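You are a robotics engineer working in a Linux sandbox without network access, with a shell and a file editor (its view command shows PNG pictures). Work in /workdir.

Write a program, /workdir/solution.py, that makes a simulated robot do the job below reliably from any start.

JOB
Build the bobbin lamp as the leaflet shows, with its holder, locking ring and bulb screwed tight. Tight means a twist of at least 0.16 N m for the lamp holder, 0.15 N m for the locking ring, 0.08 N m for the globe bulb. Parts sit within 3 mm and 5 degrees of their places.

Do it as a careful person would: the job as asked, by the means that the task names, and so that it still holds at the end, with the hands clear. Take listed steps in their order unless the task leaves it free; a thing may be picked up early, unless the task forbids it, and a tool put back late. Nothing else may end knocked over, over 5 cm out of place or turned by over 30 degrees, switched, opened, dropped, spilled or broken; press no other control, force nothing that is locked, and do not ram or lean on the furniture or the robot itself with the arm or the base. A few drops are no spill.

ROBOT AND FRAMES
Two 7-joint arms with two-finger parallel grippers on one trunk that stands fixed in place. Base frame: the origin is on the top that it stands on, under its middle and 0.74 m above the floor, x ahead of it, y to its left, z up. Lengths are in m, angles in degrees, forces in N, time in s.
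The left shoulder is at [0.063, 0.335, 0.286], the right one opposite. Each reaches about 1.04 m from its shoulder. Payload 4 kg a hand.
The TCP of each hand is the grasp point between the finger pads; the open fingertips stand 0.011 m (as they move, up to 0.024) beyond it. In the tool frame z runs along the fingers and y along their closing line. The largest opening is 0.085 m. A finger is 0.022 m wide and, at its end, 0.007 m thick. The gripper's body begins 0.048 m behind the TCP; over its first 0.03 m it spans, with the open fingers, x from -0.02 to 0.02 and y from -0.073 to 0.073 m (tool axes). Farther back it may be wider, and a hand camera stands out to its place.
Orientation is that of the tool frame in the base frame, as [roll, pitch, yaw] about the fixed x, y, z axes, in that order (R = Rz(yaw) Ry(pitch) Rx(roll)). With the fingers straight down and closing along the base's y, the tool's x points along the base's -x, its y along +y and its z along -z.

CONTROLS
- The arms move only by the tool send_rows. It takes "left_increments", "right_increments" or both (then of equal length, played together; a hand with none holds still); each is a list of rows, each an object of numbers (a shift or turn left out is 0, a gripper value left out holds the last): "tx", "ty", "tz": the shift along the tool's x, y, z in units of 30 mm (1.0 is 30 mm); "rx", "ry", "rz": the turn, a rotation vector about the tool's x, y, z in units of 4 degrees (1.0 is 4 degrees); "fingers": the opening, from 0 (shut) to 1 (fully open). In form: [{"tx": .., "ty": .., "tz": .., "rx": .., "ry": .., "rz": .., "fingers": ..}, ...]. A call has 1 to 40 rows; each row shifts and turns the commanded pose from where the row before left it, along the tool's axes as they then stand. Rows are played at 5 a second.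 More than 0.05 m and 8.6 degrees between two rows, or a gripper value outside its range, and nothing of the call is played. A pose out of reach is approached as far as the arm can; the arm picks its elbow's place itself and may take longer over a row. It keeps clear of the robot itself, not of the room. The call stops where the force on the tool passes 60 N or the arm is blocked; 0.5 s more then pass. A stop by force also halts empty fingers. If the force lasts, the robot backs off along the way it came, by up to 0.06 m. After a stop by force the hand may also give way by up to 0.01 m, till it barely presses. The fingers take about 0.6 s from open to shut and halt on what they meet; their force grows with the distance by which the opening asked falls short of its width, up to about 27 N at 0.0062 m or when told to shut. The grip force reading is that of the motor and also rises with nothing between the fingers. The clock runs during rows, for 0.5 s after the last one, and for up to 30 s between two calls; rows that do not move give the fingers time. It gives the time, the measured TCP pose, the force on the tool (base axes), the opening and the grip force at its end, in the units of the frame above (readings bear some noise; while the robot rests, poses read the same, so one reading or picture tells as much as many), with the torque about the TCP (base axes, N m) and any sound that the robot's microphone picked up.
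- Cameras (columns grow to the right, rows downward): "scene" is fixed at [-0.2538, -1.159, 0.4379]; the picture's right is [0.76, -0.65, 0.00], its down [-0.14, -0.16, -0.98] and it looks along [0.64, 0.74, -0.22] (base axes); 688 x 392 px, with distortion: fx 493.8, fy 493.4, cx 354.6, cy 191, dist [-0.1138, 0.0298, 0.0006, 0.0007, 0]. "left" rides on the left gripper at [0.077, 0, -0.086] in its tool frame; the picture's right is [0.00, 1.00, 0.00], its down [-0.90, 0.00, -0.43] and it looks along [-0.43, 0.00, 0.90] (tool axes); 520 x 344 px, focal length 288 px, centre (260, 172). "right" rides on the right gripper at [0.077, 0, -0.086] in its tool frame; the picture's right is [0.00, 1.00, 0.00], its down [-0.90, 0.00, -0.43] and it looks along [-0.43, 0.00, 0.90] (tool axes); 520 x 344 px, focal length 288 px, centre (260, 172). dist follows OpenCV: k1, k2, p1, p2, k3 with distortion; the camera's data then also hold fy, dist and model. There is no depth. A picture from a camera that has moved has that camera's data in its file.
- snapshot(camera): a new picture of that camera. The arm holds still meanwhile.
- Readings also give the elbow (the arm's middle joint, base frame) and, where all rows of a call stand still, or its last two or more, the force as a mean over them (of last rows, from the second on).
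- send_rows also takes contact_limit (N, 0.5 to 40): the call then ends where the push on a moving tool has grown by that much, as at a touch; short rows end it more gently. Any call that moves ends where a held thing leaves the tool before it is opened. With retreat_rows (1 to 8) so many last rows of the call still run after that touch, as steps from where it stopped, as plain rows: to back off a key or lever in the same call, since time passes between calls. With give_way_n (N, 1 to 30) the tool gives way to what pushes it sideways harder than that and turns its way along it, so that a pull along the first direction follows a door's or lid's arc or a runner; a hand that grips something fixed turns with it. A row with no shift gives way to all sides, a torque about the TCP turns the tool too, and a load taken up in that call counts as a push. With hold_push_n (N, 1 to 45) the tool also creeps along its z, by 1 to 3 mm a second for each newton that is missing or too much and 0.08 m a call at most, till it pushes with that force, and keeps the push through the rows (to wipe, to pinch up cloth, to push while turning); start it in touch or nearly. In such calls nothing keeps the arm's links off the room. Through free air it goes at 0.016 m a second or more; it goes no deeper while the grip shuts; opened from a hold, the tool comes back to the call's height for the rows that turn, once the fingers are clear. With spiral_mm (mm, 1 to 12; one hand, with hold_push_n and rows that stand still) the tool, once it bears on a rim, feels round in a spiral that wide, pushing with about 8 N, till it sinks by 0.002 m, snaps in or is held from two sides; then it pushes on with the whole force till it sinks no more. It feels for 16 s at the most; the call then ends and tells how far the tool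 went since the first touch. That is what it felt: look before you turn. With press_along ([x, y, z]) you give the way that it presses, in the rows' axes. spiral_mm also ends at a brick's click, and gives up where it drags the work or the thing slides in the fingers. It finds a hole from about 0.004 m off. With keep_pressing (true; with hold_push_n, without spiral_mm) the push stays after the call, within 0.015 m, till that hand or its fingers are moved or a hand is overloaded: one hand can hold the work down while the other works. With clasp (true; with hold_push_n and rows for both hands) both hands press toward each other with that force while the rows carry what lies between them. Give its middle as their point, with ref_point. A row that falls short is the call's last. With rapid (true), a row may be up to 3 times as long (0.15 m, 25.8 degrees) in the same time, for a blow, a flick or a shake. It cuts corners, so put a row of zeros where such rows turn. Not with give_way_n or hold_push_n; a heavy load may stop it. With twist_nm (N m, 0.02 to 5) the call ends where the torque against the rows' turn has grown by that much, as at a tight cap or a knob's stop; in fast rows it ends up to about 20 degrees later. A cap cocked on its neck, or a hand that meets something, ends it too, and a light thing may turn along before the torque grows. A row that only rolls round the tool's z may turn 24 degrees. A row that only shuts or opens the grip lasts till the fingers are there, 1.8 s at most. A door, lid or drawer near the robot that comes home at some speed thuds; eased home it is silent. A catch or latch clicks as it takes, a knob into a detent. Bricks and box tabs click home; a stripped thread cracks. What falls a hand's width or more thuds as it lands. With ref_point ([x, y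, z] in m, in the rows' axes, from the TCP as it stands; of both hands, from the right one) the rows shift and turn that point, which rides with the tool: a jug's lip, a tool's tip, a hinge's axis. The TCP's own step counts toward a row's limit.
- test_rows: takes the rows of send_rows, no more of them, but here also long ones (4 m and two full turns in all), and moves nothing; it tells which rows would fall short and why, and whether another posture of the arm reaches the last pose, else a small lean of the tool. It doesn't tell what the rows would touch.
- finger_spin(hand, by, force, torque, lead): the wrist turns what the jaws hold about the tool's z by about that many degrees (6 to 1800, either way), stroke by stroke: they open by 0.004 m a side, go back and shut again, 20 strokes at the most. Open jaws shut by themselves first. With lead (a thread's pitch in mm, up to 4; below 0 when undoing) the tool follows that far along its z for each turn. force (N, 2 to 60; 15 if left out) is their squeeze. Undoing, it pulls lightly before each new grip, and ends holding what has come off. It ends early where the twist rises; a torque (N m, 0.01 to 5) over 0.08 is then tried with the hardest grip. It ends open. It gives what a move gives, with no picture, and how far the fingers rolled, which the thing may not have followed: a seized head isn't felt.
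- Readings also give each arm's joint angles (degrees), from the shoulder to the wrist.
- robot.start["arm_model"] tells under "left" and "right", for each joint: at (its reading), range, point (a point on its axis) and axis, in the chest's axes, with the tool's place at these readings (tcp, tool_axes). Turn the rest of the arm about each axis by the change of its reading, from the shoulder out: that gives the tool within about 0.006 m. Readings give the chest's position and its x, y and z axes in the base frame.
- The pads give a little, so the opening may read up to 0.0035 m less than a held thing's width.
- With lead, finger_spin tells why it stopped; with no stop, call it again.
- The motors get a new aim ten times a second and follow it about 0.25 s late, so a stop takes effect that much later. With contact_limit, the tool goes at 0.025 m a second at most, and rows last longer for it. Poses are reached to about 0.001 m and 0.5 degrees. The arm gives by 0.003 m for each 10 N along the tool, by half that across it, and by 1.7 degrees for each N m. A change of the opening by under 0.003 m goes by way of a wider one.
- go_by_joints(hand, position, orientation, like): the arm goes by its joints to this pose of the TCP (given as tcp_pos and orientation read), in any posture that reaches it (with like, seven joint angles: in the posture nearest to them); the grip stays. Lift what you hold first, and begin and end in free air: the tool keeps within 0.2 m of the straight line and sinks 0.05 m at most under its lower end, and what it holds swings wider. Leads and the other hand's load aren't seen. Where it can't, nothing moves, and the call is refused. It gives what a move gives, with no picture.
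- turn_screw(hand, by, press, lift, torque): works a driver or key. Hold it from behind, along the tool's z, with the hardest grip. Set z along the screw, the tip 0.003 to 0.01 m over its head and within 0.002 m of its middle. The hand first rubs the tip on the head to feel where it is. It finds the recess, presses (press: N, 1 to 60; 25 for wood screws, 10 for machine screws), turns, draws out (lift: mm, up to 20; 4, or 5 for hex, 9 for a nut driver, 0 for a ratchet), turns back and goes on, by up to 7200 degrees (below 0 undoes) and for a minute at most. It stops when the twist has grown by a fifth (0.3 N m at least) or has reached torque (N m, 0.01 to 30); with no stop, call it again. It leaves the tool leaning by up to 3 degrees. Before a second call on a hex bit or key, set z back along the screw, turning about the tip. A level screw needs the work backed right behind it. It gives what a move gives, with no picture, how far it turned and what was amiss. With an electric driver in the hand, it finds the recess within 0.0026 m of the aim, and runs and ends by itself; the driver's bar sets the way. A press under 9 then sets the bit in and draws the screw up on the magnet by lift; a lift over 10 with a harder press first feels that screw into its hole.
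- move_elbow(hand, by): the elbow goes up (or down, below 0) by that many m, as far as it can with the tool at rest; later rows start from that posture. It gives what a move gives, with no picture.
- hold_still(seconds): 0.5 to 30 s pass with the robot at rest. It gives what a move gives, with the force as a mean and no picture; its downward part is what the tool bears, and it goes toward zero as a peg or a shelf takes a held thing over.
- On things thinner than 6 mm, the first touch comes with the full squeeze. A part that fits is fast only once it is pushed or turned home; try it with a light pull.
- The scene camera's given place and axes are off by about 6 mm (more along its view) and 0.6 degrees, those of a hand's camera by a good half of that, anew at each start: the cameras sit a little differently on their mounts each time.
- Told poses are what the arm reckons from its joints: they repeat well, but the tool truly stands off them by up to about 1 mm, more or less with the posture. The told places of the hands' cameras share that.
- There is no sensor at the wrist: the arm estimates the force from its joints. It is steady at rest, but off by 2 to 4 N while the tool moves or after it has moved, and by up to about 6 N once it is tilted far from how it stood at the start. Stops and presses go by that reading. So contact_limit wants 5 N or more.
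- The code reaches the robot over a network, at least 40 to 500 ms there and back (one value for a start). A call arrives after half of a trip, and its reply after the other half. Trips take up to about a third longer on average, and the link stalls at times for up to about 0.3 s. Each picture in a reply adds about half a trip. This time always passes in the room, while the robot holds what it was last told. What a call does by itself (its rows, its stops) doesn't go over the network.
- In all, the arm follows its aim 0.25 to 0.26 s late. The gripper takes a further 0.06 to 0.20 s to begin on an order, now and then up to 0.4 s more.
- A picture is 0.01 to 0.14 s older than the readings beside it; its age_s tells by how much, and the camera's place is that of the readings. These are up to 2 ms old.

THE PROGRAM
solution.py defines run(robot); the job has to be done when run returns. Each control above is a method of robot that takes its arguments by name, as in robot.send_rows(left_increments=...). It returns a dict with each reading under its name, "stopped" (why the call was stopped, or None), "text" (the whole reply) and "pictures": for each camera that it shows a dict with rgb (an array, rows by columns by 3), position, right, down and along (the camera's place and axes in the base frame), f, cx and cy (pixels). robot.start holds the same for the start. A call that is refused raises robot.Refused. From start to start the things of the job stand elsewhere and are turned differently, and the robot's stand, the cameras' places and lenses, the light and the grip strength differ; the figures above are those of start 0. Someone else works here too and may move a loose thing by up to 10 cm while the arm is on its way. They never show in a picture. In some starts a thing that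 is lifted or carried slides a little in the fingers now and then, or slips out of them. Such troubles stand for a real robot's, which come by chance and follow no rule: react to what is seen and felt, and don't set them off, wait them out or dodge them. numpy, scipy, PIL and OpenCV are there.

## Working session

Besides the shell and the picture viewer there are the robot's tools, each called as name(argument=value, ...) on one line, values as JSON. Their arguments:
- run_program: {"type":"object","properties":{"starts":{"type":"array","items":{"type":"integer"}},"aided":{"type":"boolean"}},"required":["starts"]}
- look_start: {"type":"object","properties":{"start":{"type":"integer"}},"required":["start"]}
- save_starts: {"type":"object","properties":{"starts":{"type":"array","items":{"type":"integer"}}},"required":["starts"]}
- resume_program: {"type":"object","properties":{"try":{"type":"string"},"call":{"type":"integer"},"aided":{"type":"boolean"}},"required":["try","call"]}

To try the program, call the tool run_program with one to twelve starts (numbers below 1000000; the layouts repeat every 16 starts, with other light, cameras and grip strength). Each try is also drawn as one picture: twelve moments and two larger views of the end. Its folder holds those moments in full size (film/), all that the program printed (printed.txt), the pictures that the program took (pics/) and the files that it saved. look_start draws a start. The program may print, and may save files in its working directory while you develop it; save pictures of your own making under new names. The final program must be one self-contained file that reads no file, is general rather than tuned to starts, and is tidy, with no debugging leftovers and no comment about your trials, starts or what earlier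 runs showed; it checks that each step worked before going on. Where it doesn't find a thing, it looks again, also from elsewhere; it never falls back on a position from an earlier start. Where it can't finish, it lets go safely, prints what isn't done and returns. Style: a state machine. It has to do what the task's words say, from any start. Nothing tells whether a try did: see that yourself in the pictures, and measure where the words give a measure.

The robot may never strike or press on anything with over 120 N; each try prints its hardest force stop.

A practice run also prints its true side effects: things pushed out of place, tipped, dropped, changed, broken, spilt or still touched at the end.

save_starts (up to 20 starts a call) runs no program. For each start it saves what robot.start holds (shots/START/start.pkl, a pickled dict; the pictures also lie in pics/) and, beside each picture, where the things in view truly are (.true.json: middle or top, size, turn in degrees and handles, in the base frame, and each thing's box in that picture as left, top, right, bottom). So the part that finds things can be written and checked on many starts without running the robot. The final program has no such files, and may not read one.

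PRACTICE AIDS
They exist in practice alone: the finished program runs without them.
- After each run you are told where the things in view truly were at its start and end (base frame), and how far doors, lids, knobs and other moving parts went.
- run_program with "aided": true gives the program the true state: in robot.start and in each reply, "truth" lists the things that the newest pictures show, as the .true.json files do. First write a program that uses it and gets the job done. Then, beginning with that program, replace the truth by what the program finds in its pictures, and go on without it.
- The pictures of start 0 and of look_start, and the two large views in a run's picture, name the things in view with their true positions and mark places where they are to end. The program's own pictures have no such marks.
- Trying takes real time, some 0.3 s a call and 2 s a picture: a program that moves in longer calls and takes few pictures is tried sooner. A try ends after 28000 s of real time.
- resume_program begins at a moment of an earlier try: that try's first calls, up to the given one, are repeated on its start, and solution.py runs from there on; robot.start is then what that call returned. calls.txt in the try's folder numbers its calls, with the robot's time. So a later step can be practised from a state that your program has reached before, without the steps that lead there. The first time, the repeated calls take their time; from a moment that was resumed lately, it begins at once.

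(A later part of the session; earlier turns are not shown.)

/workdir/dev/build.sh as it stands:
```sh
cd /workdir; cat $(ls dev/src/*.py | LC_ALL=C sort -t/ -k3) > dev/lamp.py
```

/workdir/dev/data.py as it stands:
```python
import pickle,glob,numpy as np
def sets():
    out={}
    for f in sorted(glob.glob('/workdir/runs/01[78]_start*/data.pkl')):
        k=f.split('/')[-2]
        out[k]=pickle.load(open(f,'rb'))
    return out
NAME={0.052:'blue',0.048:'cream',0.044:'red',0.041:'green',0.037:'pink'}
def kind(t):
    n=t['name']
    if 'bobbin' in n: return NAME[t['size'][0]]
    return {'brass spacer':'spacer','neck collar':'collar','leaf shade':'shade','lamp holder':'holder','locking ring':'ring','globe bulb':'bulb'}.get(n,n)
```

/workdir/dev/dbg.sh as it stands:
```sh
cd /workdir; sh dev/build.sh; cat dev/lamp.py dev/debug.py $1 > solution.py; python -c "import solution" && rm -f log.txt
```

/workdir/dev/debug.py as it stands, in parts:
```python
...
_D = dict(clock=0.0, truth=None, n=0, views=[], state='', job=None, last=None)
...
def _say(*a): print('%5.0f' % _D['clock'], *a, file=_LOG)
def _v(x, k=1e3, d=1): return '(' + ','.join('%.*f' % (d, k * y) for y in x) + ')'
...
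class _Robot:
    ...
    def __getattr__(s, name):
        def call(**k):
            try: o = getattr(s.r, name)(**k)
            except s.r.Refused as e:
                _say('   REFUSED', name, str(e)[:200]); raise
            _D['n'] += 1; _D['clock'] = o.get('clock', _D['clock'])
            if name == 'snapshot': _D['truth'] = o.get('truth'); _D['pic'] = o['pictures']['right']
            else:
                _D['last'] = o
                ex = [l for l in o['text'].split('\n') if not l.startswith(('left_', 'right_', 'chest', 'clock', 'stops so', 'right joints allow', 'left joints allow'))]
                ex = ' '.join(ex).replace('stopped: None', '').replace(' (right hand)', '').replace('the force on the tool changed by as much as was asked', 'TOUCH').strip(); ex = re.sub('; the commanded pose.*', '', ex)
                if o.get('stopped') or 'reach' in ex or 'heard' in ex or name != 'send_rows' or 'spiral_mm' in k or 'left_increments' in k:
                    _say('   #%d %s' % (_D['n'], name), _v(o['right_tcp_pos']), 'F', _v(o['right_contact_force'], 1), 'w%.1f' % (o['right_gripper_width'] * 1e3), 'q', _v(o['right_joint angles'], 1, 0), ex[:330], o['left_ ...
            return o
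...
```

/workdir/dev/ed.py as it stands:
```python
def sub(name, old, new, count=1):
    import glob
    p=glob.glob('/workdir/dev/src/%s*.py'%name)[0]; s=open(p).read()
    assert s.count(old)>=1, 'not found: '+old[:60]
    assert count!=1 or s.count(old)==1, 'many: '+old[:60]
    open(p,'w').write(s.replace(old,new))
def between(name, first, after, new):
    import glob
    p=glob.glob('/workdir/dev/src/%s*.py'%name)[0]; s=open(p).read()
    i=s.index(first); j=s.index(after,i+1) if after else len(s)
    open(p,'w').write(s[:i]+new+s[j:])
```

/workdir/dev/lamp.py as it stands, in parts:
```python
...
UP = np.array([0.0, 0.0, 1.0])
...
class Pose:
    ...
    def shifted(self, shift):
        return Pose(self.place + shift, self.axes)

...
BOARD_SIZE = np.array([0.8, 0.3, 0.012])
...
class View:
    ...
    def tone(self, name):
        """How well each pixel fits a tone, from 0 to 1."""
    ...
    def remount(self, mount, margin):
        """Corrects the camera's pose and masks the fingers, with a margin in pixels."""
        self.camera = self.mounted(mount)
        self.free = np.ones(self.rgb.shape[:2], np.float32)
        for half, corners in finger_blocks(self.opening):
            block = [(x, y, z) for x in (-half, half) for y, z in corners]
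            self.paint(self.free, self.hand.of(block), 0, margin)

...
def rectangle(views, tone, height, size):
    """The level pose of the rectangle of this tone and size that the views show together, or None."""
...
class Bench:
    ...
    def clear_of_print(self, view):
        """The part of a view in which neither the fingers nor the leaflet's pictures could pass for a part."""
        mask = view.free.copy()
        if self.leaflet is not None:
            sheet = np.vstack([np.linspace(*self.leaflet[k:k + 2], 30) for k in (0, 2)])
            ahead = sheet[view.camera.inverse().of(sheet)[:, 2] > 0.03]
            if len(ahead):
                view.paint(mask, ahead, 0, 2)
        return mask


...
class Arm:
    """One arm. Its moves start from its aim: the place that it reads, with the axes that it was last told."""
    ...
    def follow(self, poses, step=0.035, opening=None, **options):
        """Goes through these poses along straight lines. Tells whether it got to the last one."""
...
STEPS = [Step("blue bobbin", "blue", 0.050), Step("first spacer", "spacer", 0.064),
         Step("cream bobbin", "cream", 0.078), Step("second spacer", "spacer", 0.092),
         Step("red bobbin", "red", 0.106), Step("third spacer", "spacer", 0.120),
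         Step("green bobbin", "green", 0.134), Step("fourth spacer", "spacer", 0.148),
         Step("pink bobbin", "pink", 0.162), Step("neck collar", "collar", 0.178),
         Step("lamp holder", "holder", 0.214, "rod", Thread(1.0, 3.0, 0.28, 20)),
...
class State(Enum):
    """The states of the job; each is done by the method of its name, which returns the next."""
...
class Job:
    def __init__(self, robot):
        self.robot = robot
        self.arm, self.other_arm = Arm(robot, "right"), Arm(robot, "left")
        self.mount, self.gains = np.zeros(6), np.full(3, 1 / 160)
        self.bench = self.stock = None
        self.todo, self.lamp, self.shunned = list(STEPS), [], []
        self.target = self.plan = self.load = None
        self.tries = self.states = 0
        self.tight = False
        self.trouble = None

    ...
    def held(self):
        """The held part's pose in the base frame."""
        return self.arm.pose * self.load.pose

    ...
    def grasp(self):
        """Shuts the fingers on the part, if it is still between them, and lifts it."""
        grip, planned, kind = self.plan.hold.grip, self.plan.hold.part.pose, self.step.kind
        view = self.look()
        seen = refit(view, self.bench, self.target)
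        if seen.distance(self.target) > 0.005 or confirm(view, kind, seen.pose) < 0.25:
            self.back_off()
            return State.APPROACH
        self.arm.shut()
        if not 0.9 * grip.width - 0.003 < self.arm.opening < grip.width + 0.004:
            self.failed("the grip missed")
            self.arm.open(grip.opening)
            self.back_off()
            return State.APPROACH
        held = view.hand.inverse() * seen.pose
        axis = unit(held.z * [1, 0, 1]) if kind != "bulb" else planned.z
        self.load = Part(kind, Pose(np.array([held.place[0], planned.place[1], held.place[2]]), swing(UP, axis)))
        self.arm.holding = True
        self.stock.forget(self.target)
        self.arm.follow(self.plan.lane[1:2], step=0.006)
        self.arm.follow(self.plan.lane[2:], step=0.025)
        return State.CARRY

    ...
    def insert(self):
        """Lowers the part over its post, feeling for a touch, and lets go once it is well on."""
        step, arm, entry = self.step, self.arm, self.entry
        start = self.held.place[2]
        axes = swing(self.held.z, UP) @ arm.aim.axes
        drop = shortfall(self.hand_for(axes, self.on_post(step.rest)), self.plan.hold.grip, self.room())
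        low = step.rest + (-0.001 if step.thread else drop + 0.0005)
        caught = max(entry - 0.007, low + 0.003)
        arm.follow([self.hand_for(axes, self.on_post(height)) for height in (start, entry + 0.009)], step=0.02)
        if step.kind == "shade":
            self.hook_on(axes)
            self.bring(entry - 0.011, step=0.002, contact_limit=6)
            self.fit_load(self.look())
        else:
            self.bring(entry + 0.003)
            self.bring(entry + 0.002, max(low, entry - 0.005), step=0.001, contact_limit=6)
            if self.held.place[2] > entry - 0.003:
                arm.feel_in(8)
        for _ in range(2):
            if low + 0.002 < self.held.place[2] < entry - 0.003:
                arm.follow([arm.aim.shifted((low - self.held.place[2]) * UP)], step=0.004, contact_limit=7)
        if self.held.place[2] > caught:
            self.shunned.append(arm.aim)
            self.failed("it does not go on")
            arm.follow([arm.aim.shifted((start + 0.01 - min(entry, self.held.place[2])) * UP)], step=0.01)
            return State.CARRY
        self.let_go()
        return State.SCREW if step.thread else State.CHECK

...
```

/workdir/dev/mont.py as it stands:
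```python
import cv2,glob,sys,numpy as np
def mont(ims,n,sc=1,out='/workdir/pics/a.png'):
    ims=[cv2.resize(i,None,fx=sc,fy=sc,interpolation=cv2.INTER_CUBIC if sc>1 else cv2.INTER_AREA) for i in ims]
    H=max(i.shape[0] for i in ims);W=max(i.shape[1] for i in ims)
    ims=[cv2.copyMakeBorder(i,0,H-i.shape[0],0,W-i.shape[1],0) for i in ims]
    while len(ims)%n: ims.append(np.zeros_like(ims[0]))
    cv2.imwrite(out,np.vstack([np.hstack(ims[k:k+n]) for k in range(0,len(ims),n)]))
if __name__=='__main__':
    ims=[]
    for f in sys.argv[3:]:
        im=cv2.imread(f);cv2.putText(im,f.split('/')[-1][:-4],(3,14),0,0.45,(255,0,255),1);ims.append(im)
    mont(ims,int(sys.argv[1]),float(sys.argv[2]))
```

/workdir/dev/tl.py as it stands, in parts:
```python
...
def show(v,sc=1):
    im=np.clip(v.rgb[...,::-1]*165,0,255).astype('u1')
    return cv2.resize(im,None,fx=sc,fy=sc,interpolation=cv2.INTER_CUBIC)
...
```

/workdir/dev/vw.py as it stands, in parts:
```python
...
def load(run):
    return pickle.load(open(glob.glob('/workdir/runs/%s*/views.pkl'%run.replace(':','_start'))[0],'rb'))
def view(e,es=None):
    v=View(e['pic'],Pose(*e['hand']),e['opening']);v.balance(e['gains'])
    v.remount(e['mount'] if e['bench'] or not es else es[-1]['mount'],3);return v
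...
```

View /workdir/start0/pics/000_scene.png

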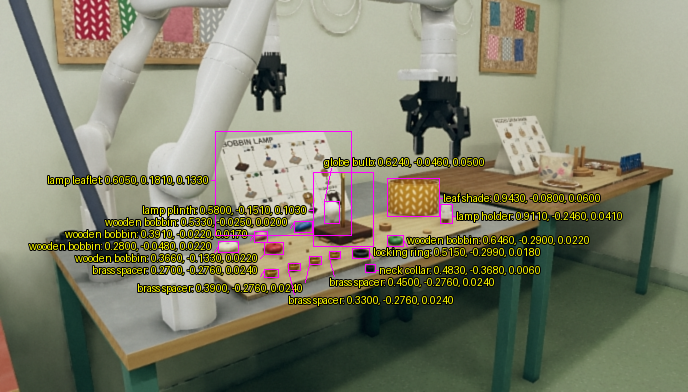

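```bash
cd /workdir && python - <<'E'
import sys; sys.path.insert(0,'dev')
from ed import *
sub('i_job','        self.tries = self.states = 0\n','        self.tries = self.states = self.misfits = 0\n')
sub('i_job','''            arm.follow([arm.aim.shifted((start + 0.01 - min(entry, self.held.place[2])) * UP)], step=0.01)
            return State.CARRY
''','''            arm.follow([arm.aim.shifted((start + 0.01 - min(entry, self.held.place[2])) * UP)], step=0.01)
            self.misfits += 1
            return State.CARRY if self.misfits < 2 else State.SET_DOWN
''')
sub('i_job','''        self.arm.holding = True
''','''        self.arm.holding, self.misfits = True, 0
''')
E
cat > dev/inject.py <<'E'

# ======== fault injection (never part of the final program)
import random as _rnd
_INJ = dict(rng=None, plan={})
_send0 = Arm.send
def _send(arm, rows, aim, **options):
    j = _D['job']
    if j and arm is j.arm and arm.holding and len(rows) >= 4:
        idx = len(STEPS) - len(j.todo); mode = _INJ['plan'].get(idx); rng = _INJ['rng']
        if mode == _D['state']:
            del _INJ['plan'][idx]
            k = len(rows) - 3 if mode == 'grasp' else int(len(rows) * rng.uniform(0.1, 0.45))
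            rows = [dict(r) for r in rows[:k + 2]]
            rows[k]['fingers'] = min(1, (arm.opening + 0.008) / 0.085)
            o = arm.robot.send_rows(right_increments=rows)
            _say('  INJECT drop in', mode, _v(o['right_tcp_pos']))
            _send0(arm, [{'fingers': 0.0}], None)
            return False
        if mode == 'slide' and _D['state'] == 'grasp':
            del _INJ['plan'][idx]
            a, d = rng.uniform(0, 6.28), rng.uniform(0.004, 0.008)
            j.load = replace(j.load, pose=j.load.pose.shifted(d * np.array([np.cos(a), 0, np.sin(a)])))
            _say('  INJECT slide', _v(d * np.array([np.cos(a), 0, np.sin(a)])))
    return _send0(arm, rows, aim, **options)
Arm.send = _send
_run0 = run
def run(robot):
    rng = _INJ['rng'] = _rnd.Random(int(np.asarray(robot.start['pictures']['right']['rgb']).sum()))
    for idx, p in enumerate([.2, .35] * 4 + [.2, .7, .7, .6, .7, .8]):
        if rng.random() < p: _INJ['plan'][idx] = 'grasp' if rng.random() < 0.8 else 'carry'
        elif rng.random() < 0.35: _INJ['plan'][idx] = 'slide'
    _say('plan', _INJ['plan'])
    _run0(robot)
E
sh dev/dbg.sh dev/inject.py
```

```text
(no output)
```

run_program(starts=[48,49,50,51,52,53,54,55], aided=true)

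```text
start 48: the program ran to its end; ended at 919 s after 389 calls; force stops 0; side effects: none; picture: runs/026_start48/film.png
truly, at the start (base frame, m): wooden bobbin middle [0.533, -0.025, 0.02], turned 65.0 degrees; brass spacer middle [0.45, -0.276, 0.024], turned 0.0 degrees; wooden bobbin middle [0.28, -0.048, 0.022], turned 160.0 degrees; brass spacer middle [0.39, -0.276, 0.024], turned 0.0 degrees; wooden bobbin middle [0.366, -0.133, 0.022], turned 138.0 degrees; brass spacer middle [0.33, -0.276, 0.024], turned 0.0 degrees; wooden bobbin middle [0.646, -0.29, 0.022], turned -61.0 degrees; brass spacer middle [0.27, -0.276, 0.024], turned 0.0 degrees; wooden bobbin middle [0.391, -0.022, 0.017], turned -178.0 degrees; neck collar middle [0.483, -0.368, 0.006], turned 142.0 degrees; leaf shade middle [0.943, -0.081, 0.06], turned -38.0 degrees; lamp holder middle [0.911, -0.246, 0.041], turned 13.0 degrees; locking ring middle [0.515, -0.299, 0.018], turned 39.0 degrees; globe bulb middle [0.624, -0.046, 0.05], turned 7.0 degrees; lamp leaflet middle [0.605, 0.18, 0.133], turned 2.0 degrees; lamp plinth middle [0.58, -0.151, 0.103], turned 0.0 degrees
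truly, at the end (base frame, m): wooden bobbin middle [0.58, -0.151, 0.05], turned 60.0 degrees; brass spacer middle [0.58, -0.151, 0.064], turned 11.0 degrees; wooden bobbin middle [0.58, -0.151, 0.078], turned 158.0 degrees; brass spacer middle [0.58, -0.151, 0.119], turned -11.0 degrees; wooden bobbin middle [0.58, -0.151, 0.106], turned 163.0 degrees; brass spacer middle [0.58, -0.151, 0.092], turned 8.0 degrees; wooden bobbin middle [0.58, -0.151, 0.133], turned -59.0 degrees; brass spacer middle [0.58, -0.151, 0.147], turned 4.0 degrees; wooden bobbin middle [0.58, -0.151, 0.161], turned 71.0 degrees; neck collar middle [0.579, -0.151, 0.177], turned 70.0 degrees; leaf shade middle [0.58, -0.151, 0.241], turned -10.0 degrees; lamp holder middle [0.58, -0.151, 0.214], turned 8.0 degrees; locking ring middle [0.58, -0.151, 0.226], turned 121.0 degrees; globe bulb middle [0.58, -0.151, 0.263], turned 11.0 degrees; lamp leaflet middle [0.605, 0.18, 0.133], turned 2.0 degrees; lamp plinth middle [0.58, -0.151, 0.103], turned -3.0 degrees
first spacer: it slipped out of the fingers
second spacer: it slipped out of the fingers
red bobbin: it slipped out of the fingers
pink bobbin: it slipped out of the fingers
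neck collar: it slipped out of the fingers
lamp holder: it slipped out of the fingers
locking ring: it slipped out of the fingers
The lamp is built.

start 49: the program ran to its end; ended at 299 s after 179 calls; force stops 0; side effects: none; picture: runs/026_start49/film.png
truly, at the start (base frame, m): wooden bobbin middle [0.21, -0.263, 0.022], turned -176.0 degrees; brass spacer middle [0.45, -0.276, 0.024], turned 0.0 degrees; wooden bobbin middle [0.459, -0.108, 0.022], turned 61.0 degrees; brass spacer middle [0.39, -0.276, 0.024], turned 0.0 degrees; wooden bobbin middle [0.658, -0.341, 0.017], turned 0.0 degrees; brass spacer middle [0.33, -0.276, 0.024], turned 0.0 degrees; wooden bobbin middle [0.561, -0.34, 0.017], turned 18.0 degrees; brass spacer middle [0.27, -0.276, 0.024], turned 0.0 degrees; wooden bobbin middle [0.326, -0.094, 0.022], turned -27.0 degrees; neck collar middle [0.26, -0.362, 0.006], turned 154.0 degrees; leaf shade middle [0.866, -0.072, 0.061], turned -105.0 degrees; lamp holder middle [0.732, -0.344, 0.029], turned 67.0 degrees; locking ring middle [0.698, -0.082, 0.018], turned -145.0 degrees; globe bulb middle [0.546, -0.254, 0.05], turned -117.0 degrees; lamp leaflet middle [0.578, 0.212, 0.133], turned 8.0 degrees; lamp plinth middle [0.58, -0.151, 0.103], turned 0.0 degrees
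truly, at the end (base frame, m): wooden bobbin middle [0.579, -0.151, 0.05], turned 88.0 degrees; brass spacer middle [0.579, -0.151, 0.064], turned 28.0 degrees; wooden bobbin middle [0.579, -0.151, 0.078], turned 58.0 degrees; brass spacer middle [0.579, -0.151, 0.092], turned 23.0 degrees; wooden bobbin middle [0.579, -0.151, 0.106], turned 60.0 degrees; brass spacer middle [0.58, -0.151, 0.12], turned 17.0 degrees; wooden bobbin middle [0.58, -0.151, 0.134], turned 89.0 degrees; brass spacer middle [0.243, -0.301, 0.016], turned -100.0 degrees; wooden bobbin middle [0.326, -0.094, 0.022], turned -27.0 degrees; neck collar middle [0.26, -0.362, 0.006], turned 154.0 degrees; leaf shade middle [0.866, -0.072, 0.061], turned -105.0 degrees; lamp holder middle [0.732, -0.344, 0.029], turned 67.0 degrees; locking ring middle [0.698, -0.082, 0.018], turned -145.0 degrees; globe bulb middle [0.546, -0.254, 0.05], turned -117.0 degrees; lamp leaflet middle [0.578, 0.212, 0.133], turned 8.0 degrees; lamp plinth middle [0.58, -0.151, 0.103], turned 0.0 degrees
fourth spacer: it slipped out of the fingers
fourth spacer: no free grasp, looking again
fourth spacer: no free grasp, looking again
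fourth spacer: no free grasp, looking again
fourth spacer: no free grasp, looking again
fourth spacer: no free grasp, looking again
fourth spacer: no free grasp, looking again
fourth spacer: no free grasp, looking again
fourth spacer: no free grasp, looking again
fourth spacer: no free grasp, looking again
fourth spacer: no free grasp, looking again
Stopped, as the fourth spacer went wrong too often. Not done: fourth spacer, pink bobbin, neck collar, lamp holder, shade, locking ring, globe bulb.

start 50: the program ran to its end; ended at 856 s after 377 calls; force stops 0; side effects: bl bulb on the floor; picture: runs/026_start50/film.png
truly, at the start (base frame, m): wooden bobbin middle [0.401, -0.36, 0.01], turned -118.0 degrees; brass spacer middle [0.45, -0.276, 0.024], turned 0.0 degrees; wooden bobbin middle [0.267, -0.361, 0.01], turned -143.0 degrees; brass spacer middle [0.39, -0.276, 0.024], turned 0.0 degrees; wooden bobbin middle [0.577, -0.018, 0.016], turned 144.0 degrees; brass spacer middle [0.33, -0.276, 0.024], turned 0.0 degrees; wooden bobbin middle [0.509, -0.294, 0.022], turned -142.0 degrees; brass spacer middle [0.27, -0.276, 0.024], turned 0.0 degrees; wooden bobbin middle [0.195, -0.319, 0.022], turned 120.0 degrees; neck collar middle [0.252, -0.2, 0.018], turned -120.0 degrees; leaf shade middle [0.972, -0.144, 0.061], turned -110.0 degrees; lamp holder middle [0.645, -0.052, 0.041], turned 178.0 degrees; locking ring middle [0.603, -0.337, 0.016], turned 22.0 degrees; globe bulb middle [0.756, -0.363, 0.038], turned 67.0 degrees; lamp leaflet middle [0.532, 0.193, 0.133], turned -6.0 degrees; lamp plinth middle [0.58, -0.151, 0.103], turned 0.0 degrees
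truly, at the end (base frame, m): wooden bobbin middle [0.58, -0.151, 0.05], turned 118.0 degrees; brass spacer middle [0.58, -0.151, 0.064], turned 37.0 degrees; wooden bobbin middle [0.58, -0.15, 0.078], turned -133.0 degrees; brass spacer middle [0.58, -0.151, 0.092], turned 104.0 degrees; wooden bobbin middle [0.58, -0.151, 0.106], turned 106.0 degrees; brass spacer middle [0.579, -0.151, 0.119], turned -13.0 degrees; wooden bobbin middle [0.58, -0.151, 0.133], turned -137.0 degrees; brass spacer middle [0.58, -0.151, 0.147], turned 4.0 degrees; wooden bobbin middle [0.58, -0.15, 0.161], turned 64.0 degrees; neck collar middle [0.58, -0.151, 0.177], turned -142.0 degrees; leaf shade middle [0.58, -0.151, 0.241], turned -92.0 degrees; lamp holder middle [0.58, -0.151, 0.214], turned 164.0 degrees; locking ring middle [0.58, -0.151, 0.226], turned 91.0 degrees; globe bulb middle [0.67, -0.593, -0.723], turned -140.0 degrees; lamp leaflet middle [0.532, 0.193, 0.133], turned -6.0 degrees; lamp plinth middle [0.58, -0.151, 0.103], turned -2.0 degrees
cream bobbin: it slipped out of the fingers
neck collar: it slipped out of the fingers
lamp holder: it slipped out of the fingers
shade: it slipped out of the fingers
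globe bulb: it slipped out of the fingers
Stopped, as the globe bulb is nowhere to be seen. Not done: globe bulb.

start 51: the program ran to its end; ended at 884 s after 340 calls; force stops 0; side effects: none; picture: runs/026_start51/film.png
truly, at the start (base frame, m): wooden bobbin middle [0.201, -0.269, 0.022], turned 80.0 degrees; brass spacer middle [0.45, -0.276, 0.024], turned 0.0 degrees; wooden bobbin middle [0.185, -0.139, 0.022], turned -46.0 degrees; brass spacer middle [0.39, -0.276, 0.024], turned 0.0 degrees; wooden bobbin middle [0.265, -0.034, 0.022], turned -21.0 degrees; brass spacer middle [0.33, -0.276, 0.024], turned 0.0 degrees; wooden bobbin middle [0.598, -0.359, 0.01], turned 155.0 degrees; brass spacer middle [0.27, -0.276, 0.024], turned 0.0 degrees; wooden bobbin middle [0.429, -0.011, 0.01], turned 128.0 degrees; neck collar middle [0.257, -0.33, 0.018], turned -40.0 degrees; leaf shade middle [0.937, -0.203, 0.061], turned -88.0 degrees; lamp holder middle [0.69, -0.344, 0.029], turned -138.0 degrees; locking ring middle [0.746, -0.087, 0.018], turned -9.0 degrees; globe bulb middle [0.584, -0.043, 0.05], turned -127.0 degrees; lamp leaflet middle [0.634, 0.139, 0.133], turned 1.0 degrees; lamp plinth middle [0.58, -0.151, 0.103], turned 0.0 degrees
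truly, at the end (base frame, m): wooden bobbin middle [0.58, -0.151, 0.05], turned -12.0 degrees; brass spacer middle [0.58, -0.152, 0.064], turned 0.0 degrees; wooden bobbin middle [0.58, -0.152, 0.078], turned -31.0 degrees; brass spacer middle [0.58, -0.151, 0.092], turned -17.0 degrees; wooden bobbin middle [0.58, -0.152, 0.106], turned -31.0 degrees; brass spacer middle [0.58, -0.152, 0.119], turned 15.0 degrees; wooden bobbin middle [0.581, -0.151, 0.133], turned 100.0 degrees; brass spacer middle [0.58, -0.151, 0.147], turned 4.0 degrees; wooden bobbin middle [0.58, -0.152, 0.161], turned 50.0 degrees; leaf shade middle [0.58, -0.151, 0.241], turned -83.0 degrees; lamp holder middle [0.58, -0.151, 0.214], turned -136.0 degrees; locking ring middle [0.58, -0.151, 0.226], turned -61.0 degrees; globe bulb middle [0.58, -0.151, 0.263], turned 174.0 degrees; lamp leaflet middle [0.634, 0.139, 0.133], turned 1.0 degrees; lamp plinth middle [0.58, -0.151, 0.103], turned -3.0 degrees
third spacer: it slipped out of the fingers
neck collar: it slipped out of the fingers
globe bulb: it slipped out of the fingers
The lamp is built.

start 52: the program ran to its end; ended at 33 s after 17 calls; force stops 0; side effects: none; picture: runs/026_start52/film.png
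truly, at the start (base frame, m): wooden bobbin middle [0.188, -0.208, 0.022], turned -171.0 degrees; brass spacer middle [0.45, -0.276, 0.024], turned 0.0 degrees; wooden bobbin middle [0.588, -0.052, 0.022], turned -3.0 degrees; brass spacer middle [0.39, -0.276, 0.024], turned 0.0 degrees; wooden bobbin middle [0.692, -0.145, 0.022], turned 89.0 degrees; brass spacer middle [0.33, -0.276, 0.024], turned 0.0 degrees; wooden bobbin middle [0.535, -0.289, 0.022], turned -81.0 degrees; brass spacer middle [0.27, -0.276, 0.024], turned 0.0 degrees; wooden bobbin middle [0.247, -0.056, 0.022], turned 69.0 degrees; neck collar middle [0.648, -0.058, 0.018], turned 108.0 degrees; leaf shade middle [0.972, -0.097, 0.059], turned -9.0 degrees; lamp holder middle [0.6, -0.285, 0.041], turned -2.0 degrees; locking ring middle [0.925, -0.247, 0.018], turned -49.0 degrees; globe bulb middle [0.621, -0.353, 0.038], turned -71.0 degrees; lamp leaflet middle [0.553, 0.161, 0.133], turned 2.0 degrees; lamp board middle [0.58, -0.181, 0.015], turned 0.0 degrees
truly, at the end (base frame, m): wooden bobbin middle [0.188, -0.208, 0.022], turned -171.0 degrees; brass spacer middle [0.45, -0.276, 0.024], turned 0.0 degrees; wooden bobbin middle [0.588, -0.052, 0.022], turned -3.0 degrees; brass spacer middle [0.39, -0.276, 0.024], turned 0.0 degrees; wooden bobbin middle [0.692, -0.145, 0.022], turned 89.0 degrees; brass spacer middle [0.33, -0.276, 0.024], turned 0.0 degrees; wooden bobbin middle [0.535, -0.289, 0.022], turned -81.0 degrees; brass spacer middle [0.27, -0.276, 0.024], turned 0.0 degrees; wooden bobbin middle [0.247, -0.056, 0.022], turned 69.0 degrees; neck collar middle [0.648, -0.058, 0.018], turned 108.0 degrees; leaf shade middle [0.972, -0.097, 0.059], turned -9.0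 degrees; lamp holder middle [0.6, -0.285, 0.041], turned -2.0 degrees; locking ring middle [0.925, -0.247, 0.018], turned -49.0 degrees; globe bulb middle [0.621, -0.353, 0.038], turned -71.0 degrees; lamp leaflet middle [0.553, 0.161, 0.133], turned 2.0 degrees; lamp plinth middle [0.58, -0.151, 0.103], turned 0.0 degrees
Stopped, as the board and the plinth were not found. Not done: blue bobbin, first spacer, cream bobbin, second spacer, red bobbin, third spacer, green bobbin, fourth spacer, pink bobbin, neck collar, lamp holder, shade, locking ring, globe bulb.

start 53: the program ran to its end; ended at 857 s after 357 calls; force stops 0; side effects: none; picture: runs/026_start53/film.png
truly, at the start (base frame, m): wooden bobbin middle [0.357, -0.043, 0.022], turned 69.0 degrees; brass spacer middle [0.45, -0.276, 0.024], turned 0.0 degrees; wooden bobbin middle [0.249, -0.212, 0.022], turned -43.0 degrees; brass spacer middle [0.39, -0.276, 0.024], turned 0.0 degrees; wooden bobbin middle [0.723, -0.361, 0.01], turned 97.0 degrees; brass spacer middle [0.33, -0.276, 0.024], turned 0.0 degrees; wooden bobbin middle [0.57, -0.305, 0.022], turned -101.0 degrees; brass spacer middle [0.27, -0.276, 0.024], turned 0.0 degrees; wooden bobbin middle [0.228, -0.032, 0.022], turned 163.0 degrees; neck collar middle [0.275, -0.37, 0.006], turned 11.0 degrees; leaf shade middle [0.911, -0.081, 0.061], turned -14.0 degrees; lamp holder middle [0.411, -0.137, 0.041], turned 5.0 degrees; locking ring middle [0.634, -0.295, 0.018], turned 25.0 degrees; globe bulb middle [0.739, -0.045, 0.05], turned -71.0 degrees; lamp plinth middle [0.58, -0.151, 0.103], turned 0.0 degrees; lamp leaflet middle [0.585, 0.206, 0.133], turned -8.0 degrees
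truly, at the end (base frame, m): wooden bobbin middle [0.58, -0.15, 0.05], turned -78.0 degrees; brass spacer middle [0.581, -0.151, 0.064], turned 12.0 degrees; wooden bobbin middle [0.58, -0.151, 0.078], turned 2.0 degrees; brass spacer middle [0.58, -0.151, 0.092], turned -90.0 degrees; wooden bobbin middle [0.58, -0.151, 0.106], turned 176.0 degrees; brass spacer middle [0.58, -0.152, 0.119], turned 6.0 degrees; wooden bobbin middle [0.58, -0.151, 0.133], turned -108.0 degrees; brass spacer middle [0.58, -0.151, 0.147], turned 12.0 degrees; wooden bobbin middle [0.58, -0.151, 0.161], turned 144.0 degrees; leaf shade middle [0.58, -0.151, 0.241], turned -45.0 degrees; locking ring middle [0.58, -0.151, 0.226], turned 61.0 degrees; globe bulb middle [0.58, -0.151, 0.263], turned -75.0 degrees; lamp leaflet middle [0.585, 0.206, 0.133], turned -8.0 degrees; lamp plinth middle [0.58, -0.151, 0.103], turned -3.0 degrees
second spacer: it slipped out of the fingers
lamp holder: it slipped out of the fingers
shade: it slipped out of the fingers
globe bulb: it slipped out of the fingers
The lamp is built.

start 54: the program ran to its end; ended at 610 s after 313 calls; force stops 0; side effects: bl ring is still touched; picture: runs/026_start54/film.png
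truly, at the start (base frame, m): wooden bobbin middle [0.187, -0.244, 0.022], turned 160.0 degrees; brass spacer middle [0.45, -0.276, 0.024], turned 0.0 degrees; wooden bobbin middle [0.372, -0.074, 0.022], turned -98.0 degrees; brass spacer middle [0.39, -0.276, 0.024], turned 0.0 degrees; wooden bobbin middle [0.464, -0.208, 0.022], turned -27.0 degrees; brass spacer middle [0.33, -0.276, 0.024], turned 0.0 degrees; wooden bobbin middle [0.469, -0.111, 0.022], turned 108.0 degrees; brass spacer middle [0.27, -0.276, 0.024], turned 0.0 degrees; wooden bobbin middle [0.367, -0.172, 0.022], turned -175.0 degrees; neck collar middle [0.249, -0.235, 0.018], turned 83.0 degrees; leaf shade middle [0.9, -0.241, 0.061], turned 117.0 degrees; lamp holder middle [0.602, -0.365, 0.029], turned -180.0 degrees; locking ring middle [0.682, -0.027, 0.016], turned 150.0 degrees; globe bulb middle [0.528, -0.317, 0.05], turned 179.0 degrees; lamp leaflet middle [0.653, 0.147, 0.133], turned 0.0 degrees; lamp plinth middle [0.58, -0.151, 0.103], turned 0.0 degrees
truly, at the end (base frame, m): wooden bobbin middle [0.58, -0.152, 0.05], turned 69.0 degrees; brass spacer middle [0.58, -0.152, 0.064], turned 9.0 degrees; wooden bobbin middle [0.58, -0.152, 0.078], turned -171.0 degrees; brass spacer middle [0.581, -0.151, 0.119], turned 14.0 degrees; wooden bobbin middle [0.581, -0.151, 0.106], turned -39.0 degrees; brass spacer middle [0.581, -0.151, 0.092], turned -9.0 degrees; wooden bobbin middle [0.581, -0.152, 0.133], turned 105.0 degrees; brass spacer middle [0.581, -0.152, 0.147], turned 70.0 degrees; wooden bobbin middle [0.58, -0.152, 0.161], turned 148.0 degrees; leaf shade middle [0.581, -0.153, 0.241], turned 160.0 degrees; lamp holder middle [0.581, -0.152, 0.214],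 turned -176.0 degrees; locking ring middle [0.683, -0.026, 0.13], turned 149.0 degrees; globe bulb middle [0.528, -0.317, 0.05], turned 179.0 degrees; lamp leaflet middle [0.653, 0.147, 0.133], turned 0.0 degrees; lamp plinth middle [0.581, -0.152, 0.103], turned -1.0 degrees; lamp board middle [0.58, -0.181, 0.015], turned 0.0 degrees
second spacer: it slipped out of the fingers
green bobbin: it slipped out of the fingers
fourth spacer: it slipped out of the fingers
neck collar: it slipped out of the fingers
Stopped, as there is no place to set the locking ring down. Not done: locking ring, globe bulb.

start 55: the program ran to its end; ended at 866 s after 385 calls; force stops 0; side effects: none; picture: runs/026_start55/film.png
truly, at the start (base frame, m): wooden bobbin middle [0.472, -0.023, 0.019], turned 28.0 degrees; brass spacer middle [0.45, -0.276, 0.024], turned 0.0 degrees; wooden bobbin middle [0.286, -0.339, 0.019], turned 78.0 degrees; brass spacer middle [0.39, -0.276, 0.024], turned 0.0 degrees; wooden bobbin middle [0.434, -0.34, 0.018], turned 148.0 degrees; brass spacer middle [0.33, -0.276, 0.024], turned 0.0 degrees; wooden bobbin middle [0.699, -0.105, 0.022], turned -171.0 degrees; brass spacer middle [0.27, -0.276, 0.024], turned 0.0 degrees; wooden bobbin middle [0.192, -0.201, 0.022], turned -140.0 degrees; neck collar middle [0.307, -0.045, 0.018], turned -112.0 degrees; leaf shade middle [0.941, -0.196, 0.061], turned -41.0 degrees; lamp holder middle [0.409, -0.132, 0.041], turned -88.0 degrees; locking ring middle [0.513, -0.258, 0.018], turned -134.0 degrees; globe bulb middle [0.623, -0.021, 0.038], turned 32.0 degrees; lamp leaflet middle [0.635, 0.154, 0.133], turned -2.0 degrees; lamp plinth middle [0.58, -0.151, 0.103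], turned 0.0 degrees
truly, at the end (base frame, m): wooden bobbin middle [0.58, -0.151, 0.05], turned 22.0 degrees; brass spacer middle [0.58, -0.151, 0.064], turned -18.0 degrees; wooden bobbin middle [0.58, -0.151, 0.078], turned 98.0 degrees; brass spacer middle [0.58, -0.151, 0.092], turned 13.0 degrees; wooden bobbin middle [0.58, -0.152, 0.106], turned -77.0 degrees; brass spacer middle [0.58, -0.152, 0.119], turned -5.0 degrees; wooden bobbin middle [0.579, -0.152, 0.133], turned -167.0 degrees; brass spacer middle [0.58, -0.151, 0.147], turned 58.0 degrees; wooden bobbin middle [0.58, -0.152, 0.161], turned 125.0 degrees; leaf shade middle [0.58, -0.151, 0.241], turned -5.0 degrees; lamp holder middle [0.58, -0.151, 0.214], turned -106.0 degrees; locking ring middle [0.58, -0.151, 0.226], turned 19.0 degrees; globe bulb middle [0.575, 0.048, 0.028], turned 16.0 degrees; lamp leaflet middle [0.635, 0.154, 0.133], turned -2.0 degrees; lamp plinth middle [0.58, -0.151, 0.103], turned -3.0 degrees
cream bobbin: it slipped out of the fingers
second spacer: it slipped out of the fingers
fourth spacer: it slipped out of the fingers
neck collar: it slipped out of the fingers
lamp holder: it slipped out of the fingers
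locking ring: it slipped out of the fingers
globe bulb: it slipped out of the fingers
globe bulb: no free grasp, looking again
globe bulb: no free grasp, looking again
globe bulb: no free grasp, looking again
globe bulb: no free grasp, looking again
globe bulb: no free grasp, looking again
globe bulb: no free grasp, looking again
globe bulb: no free grasp, looking again
globe bulb: no free grasp, looking again
globe bulb: no free grasp, looking again
globe bulb: no free grasp, looking again
Stopped, as the globe bulb went wrong too often. Not done: globe bulb.
```

```bash
cd /workdir && cat runs/026_start52/log.txt | cut -c1-250; ls runs/026_start52/pics; cat dev/tl.py; cat dev/t4.py
```

```text
    0 plan {1: 'grasp', 3: 'slide', 5: 'grasp', 8: 'slide', 9: 'grasp', 10: 'grasp', 11: 'grasp', 12: 'grasp', 13: 'slide'}
    0 MAKE_ROOM blue #0 q3=86
    2    #1 send_rows (413.0,-413.0,268.6) F (-0.3,0.5,0.1) w85.1 q (47,26,86,105,-27,75,-134)  [0.1601, 0.316, 0.6941]
   10    #3 go_by_joints (343.5,-169.8,342.8) F (0.3,0.9,-0.5) w85.1 q (39,2,10,98,-0,80,-29)  
   10 SURVEY blue #3 q3=10
   32 GIVE_UP blue #17 
   32 real 36 s, cpu 1 s
000_left.json
000_left.png
000_right.json
000_right.png
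000_scene.json
000_scene.png
006_right.json
006_right.png
008_right.json
008_right.png
011_right.json
011_right.png
013_right.json
013_right.png
016_right.json
016_right.png
018_right.json
018_right.png
021_right.json
021_right.png
import sys;sys.path.insert(0,'/workdir/dev')
from data import *
from lamp import *
from mont import mont
np.set_printoptions(precision=4,suppress=True,linewidth=200)
def mk(e):
    o=e['o'];hand=Pose(np.array(o['right_tcp_pos']),Rotation.from_euler('xyz',o['right_orientation'],degrees=True).as_matrix())
    return View(e['pic'],hand,o['right_gripper_width'])
def show(v,sc=1):
    im=np.clip(v.rgb[...,::-1]*165,0,255).astype('u1')
    return cv2.resize(im,None,fx=sc,fy=sc,interpolation=cv2.INTER_CUBIC)
def dots(im,px,col,sc=1,r=1):
    for p in px: cv2.circle(im,tuple(np.round(((np.clip(p,-999,2000)+.5)*sc-.5)*16).astype(int)),int(r*16),col,-1,cv2.LINE_AA,4)
def views_of(d,n=7):
    vs=[mk(e) for e in d]
    ms=[v.hand.inverse()*v.told for v in vs[:7]]
    M=Pose(np.mean([m.place for m in ms],0),Rotation.from_matrix([m.axes for m in ms]).mean().as_matrix())
    for v in vs:
        v.hand=v.told*M.inverse();g=board_gains(v);v.balance(g if g is not None else np.full(3,1/160));v.remount(np.zeros(6),12)
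    return vs
def calib(d):
    vs=views_of(d)
    b=rectangle(vs[:4],'beech',0.012,BOARD_SIZE);p=rectangle(vs[:4],'walnut',0.04,(0.12,0.12))
    m,b,p,sh=calibrate(vs[:7],b,p)
    for v in vs: v.remount(m,3)
    return vs,m,b,p,sh
from tl import *
import time
KINDS=[k for k in SHAPES if k!='rod']
for k,d in sets().items():
    if len(sys.argv)>1 and k[-2:] not in sys.argv[1:] or (k[:3]=='018' and '34' not in k): continue
    vs,m,b,p,sh=calib(d);lf=find_leaflet(vs[:7]);B=Bench(b,p,lf)
    T={}
    for e in d:
        for t in e['truth']: T[kind(t),tuple(t['centre'])]=t
    t0=time.time();ims=[show(v,2) for v in vs[:4]];S=Stock(B);lamp=[Part('rod',Pose(p.of([0,0,ROD_TOP])))]
    for i,v in enumerate(vs[:4]):
        for s in S.update(v,KINDS,lamp):
            for g in part_edges(v,s.kind,s.pose,2):
                for ed in g: dots(ims[i],v.project(ed.points),(255,0,255),2,.8)
    o=[]
    for kd in KINDS:
        for j,s in enumerate(S.likeliest(kd,9)):
            c=s.pose.of([0,0,-0.015 if kd=='bulb' else 0])
            t=min([t for (n,_),t in T.items() if n==kd],key=lambda t:np.linalg.norm(c-t['centre']))
            e=(c-t['centre'])*1e3;tl=angle(s.pose.z,UP)
            if np.linalg.norm(e)<12: o.append('%s %.2f(%.0f,%.0f,%.0f%s)'%(kd[:3],s.score,*e,'|%.0f/%d'%(tl,t['tilt']) if tl+t['tilt']>1 else ''))
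            else: o.append('BAD:%s %.2f@%.2f,%.2f|%.0f'%(kd,s.score,*c[:2],tl))
        if not S.likeliest(kd,1): o.append('MISSING:'+kd)
    print(k,'t',round(time.time()-t0,1),' '.join(o));mont(ims,2,1)
```

```bash
cd /workdir && python dev/odd.py 026 | cut -c1-900; grep -n "APPROACH ring" runs/026_start54/log.txt | head -3; tail -22 runs/026_start54/log.txt | cut -c1-220
```

```text
48 roll 900,143,2,721,2,711,2 spirals 9 minsit 0.61 minload 0.66 | heard: thud:blu recover<grasp:spa#46 !it slipped out of the fingers search<recover:spa#48 recover<grasp:spa#96 !it slipped out of the fingers search<recover:spa#98 recover<grasp:red#128 !it slipped out of the fingers search<recover:red#130 recover<grasp:pin#214 !it slipped out of the fingers search<recover:pin#216 heard: thud:col recover<carry:col#247 !it slipped out of the fingers search<recover:col#249 recover<grasp:hol#279 !it slipped out of the fingers search<recover:hol#281 recover<grasp:rin#338 !it slipped out of the fingers search<recover:rin#340
49 roll  spirals 1 minsit 0.62 minload 0.64 | heard: thud:spa recover<grasp:spa#156 !it slipped out of the fingers search<recover:spa#158 !no free grasp, looking again search<approach:spa#160 !no free grasp, looking again search<approach:spa#162 !no free grasp, looking again search<approach:spa#164 !no free grasp, looking again search<approach:spa#166 !no free grasp, looking again search<approach:spa#168 !no free grasp, looking again search<approach:spa#170 !no free grasp, looking again search<approach:spa#172 !no free grasp, looking again search<approach:spa#174 !no free grasp, looking again search<approach:spa#176 !no free grasp, looking again give_up<approach:spa#178
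50 roll 900,140,1,721,2 spirals 1 minsit 0.57 minload 0.72 | recover<grasp:cre#64 !it slipped out of the fingers search<recover:cre#66 recover<grasp:col#206 !it slipped out of the fingers search<recover:col#208 heard: thud:hol recover<carry:hol#239 !it slipped out of the fingers search<recover:hol#241 heard: thud:sha recover<carry:sha#277 !it slipped out of the fingers search<recover:sha#279 heard: thud:bul heard: thud:bul recover<grasp:bul#333 !it slipped out of the fingers search<recover:bul#335 give_up<search:bul#376
51 roll 910,136,2,721,2,710,2 spirals 0 minsit 0.59 minload 0.52 | recover<grasp:spa#117 !it slipped out of the fingers search<recover:spa#119 heard: thud:col recover<carry:col#204 !it slipped out of the fingers search<recover:col#206 approach<close_in:sha#255 approach<approach:sha#257 recover<grasp:bul#311 !it slipped out of the fingers search<recover:bul#313
52 roll  spirals 0 minsit 1 minload 1 | give_up<survey:blu#17
53 roll 900,143,1,720,2,721,2 spirals 0 minsit 0.62 minload 0.66 | heard: thud:spa recover<carry:spa#83 !it slipped out of the fingers search<recover:spa#85 approach<close_in:spa#92 approach<grasp:spa#99 recover<grasp:hol#235 !it slipped out of the fingers search<recover:hol#237 recover<grasp:sha#272 !it slipped out of the fingers search<recover:sha#274 recover<grasp:bul#328 !it slipped out of the fingers search<recover:bul#330
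54 roll 900,144,1 spirals 0 minsit 0.64 minload 0.62 | approach<close_in:cre#58 approach<approach:cre#60 recover<grasp:spa#88 !it slipped out of the fingers search<recover:spa#90 heard: thud:gre recover<carry:gre#157 !it slipped out of the fingers search<recover:gre#159 recover<grasp:spa#189 !it slipped out of the fingers search<recover:spa#191 recover<grasp:col#239 !it slipped out of the fingers search<recover:col#241 set_down<carry:rin#313 give_up<set_down:rin#313 set_down<give_up:rin#313
55 roll 900,143,2,716,1 spirals 1 minsit 0.61 minload 0.67 | recover<carry:cre#64 !it slipped out of the fingers search<recover:cre#66 recover<grasp:spa#96 !it slipped out of the fingers search<recover:spa#98 recover<grasp:spa#184 !it slipped out of the fingers search<recover:spa#186 recover<grasp:col#234 !it slipped out of the fingers search<recover:col#236 recover<grasp:hol#266 !it slipped out of the fingers search<recover:hol#268 recover<grasp:rin#324 !it slipped out of the fingers search<recover:rin#326 heard: thud:bul recover<carry:bul#362 !it slipped out of the fingers search<recover:bul#364 !no free grasp, looking again search<approach:bul#366 !no free grasp, looking again search<approach:bul#368 !no free grasp, looking again search<approach:bul#370 !no free grasp, looking again search<approach:bul#372 !no free grasp, looking again search<approach:bul#374 !no free grasp, looking a
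282:  593 APPROACH ring #304 
  577 INSERT shade #295 
  589    #299 bring (-0.0,0.4,0.4) to 256.0 F (-0.6,2.4,2.2)
  589    #300 load True s0.78 (-15.0,-84.6,55.5) a-21 err(-0.0,-1.3,-0.7) tilt 1/0 w4.9
  591    open at (-1.0,0.3,241.0) F (0.8,0.6,2.7)
  592 CHECK shade #302 
  593    #304 sits True (0.2,-0.6,0.6) o0.76 v0.47 f1.00
  593 CHOOSE ring #304 
  593 APPROACH ring #304 
  593    plan a-30 roll29 held(0.0,0.0,20.8) way(0.0,0.0,1.0)
  599    #306 seen True (682,-28,15) s0.39 err(-0.3,-2.0,-1.2) tilt 27/32
  599 CLOSE_IN ring #306 
  599    plan a-20 roll17 held(-6.0,0.0,20.8) way(0.0,0.0,1.0)
  601    #308 seen True (681,-30,14) s0.39 err(-1.0,-3.8,-1.9) tilt 32/32
  601    plan a-30 roll29 held(0.0,0.0,19.3) way(0.0,0.0,1.0)
  605 GRASP ring #309 
  607    shut w42.3 off (-0.1,-0.2,-1.5)
  608   INJECT slide (-2.0,0.0,-5.1)
  610 CARRY ring #313 
  610 SET_DOWN ring #313 
  610 GIVE_UP ring #313 
  610 SET_DOWN ring #313 
  610 real 1329 s, cpu 50 s
```

```bash
cd /workdir && cat > dev/t21.py <<'E'
from vw import *
es=load('026:52'); vs=[view(e) for e in es]
for v in vs: v.remount(np.zeros(6),12)
print([e['gains']*160 for e in es])
for n in (4,7):
    print(rectangle(vs[:n],'beech',.012,BOARD_SIZE), rectangle(vs[:n],'walnut',.04,(.12,.12)))
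ims=[]
for v in vs[:4]:
    ims.append(show(v))
for v in vs[:4]:
    ims.append(np.uint8(np.dstack([v.tone('beech')*0,v.tone('beech'),v.tone('walnut')])*255))
mont(ims,4,1)
E
python dev/t21.py
```

```text
[array([1.167 , 1.0993, 1.1467]), array([1.1737, 1.1221, 1.1838]), array([1.2133, 1.1496, 1.1933]), array([1.0635, 1.0453, 1.1068]), array([1.2098, 1.1663, 1.2096]), array([0.9583, 1.1135, 1.2203]), array([1.0181, 0.9895, 1.0443])]
None Pose(place=array([ 0.583 , -0.1421,  0.    ]), axes=array([[ 0.04  ,  0.9992,  0.    ],
       [-0.9992,  0.04  ,  0.    ],
       [ 0.    ,  0.    ,  1.    ]]))
None Pose(place=array([ 0.5835, -0.1435,  0.    ]), axes=array([[ 0.,  1.,  0.],
       [-1.,  0.,  0.],
       [ 0.,  0.,  1.]]))
```

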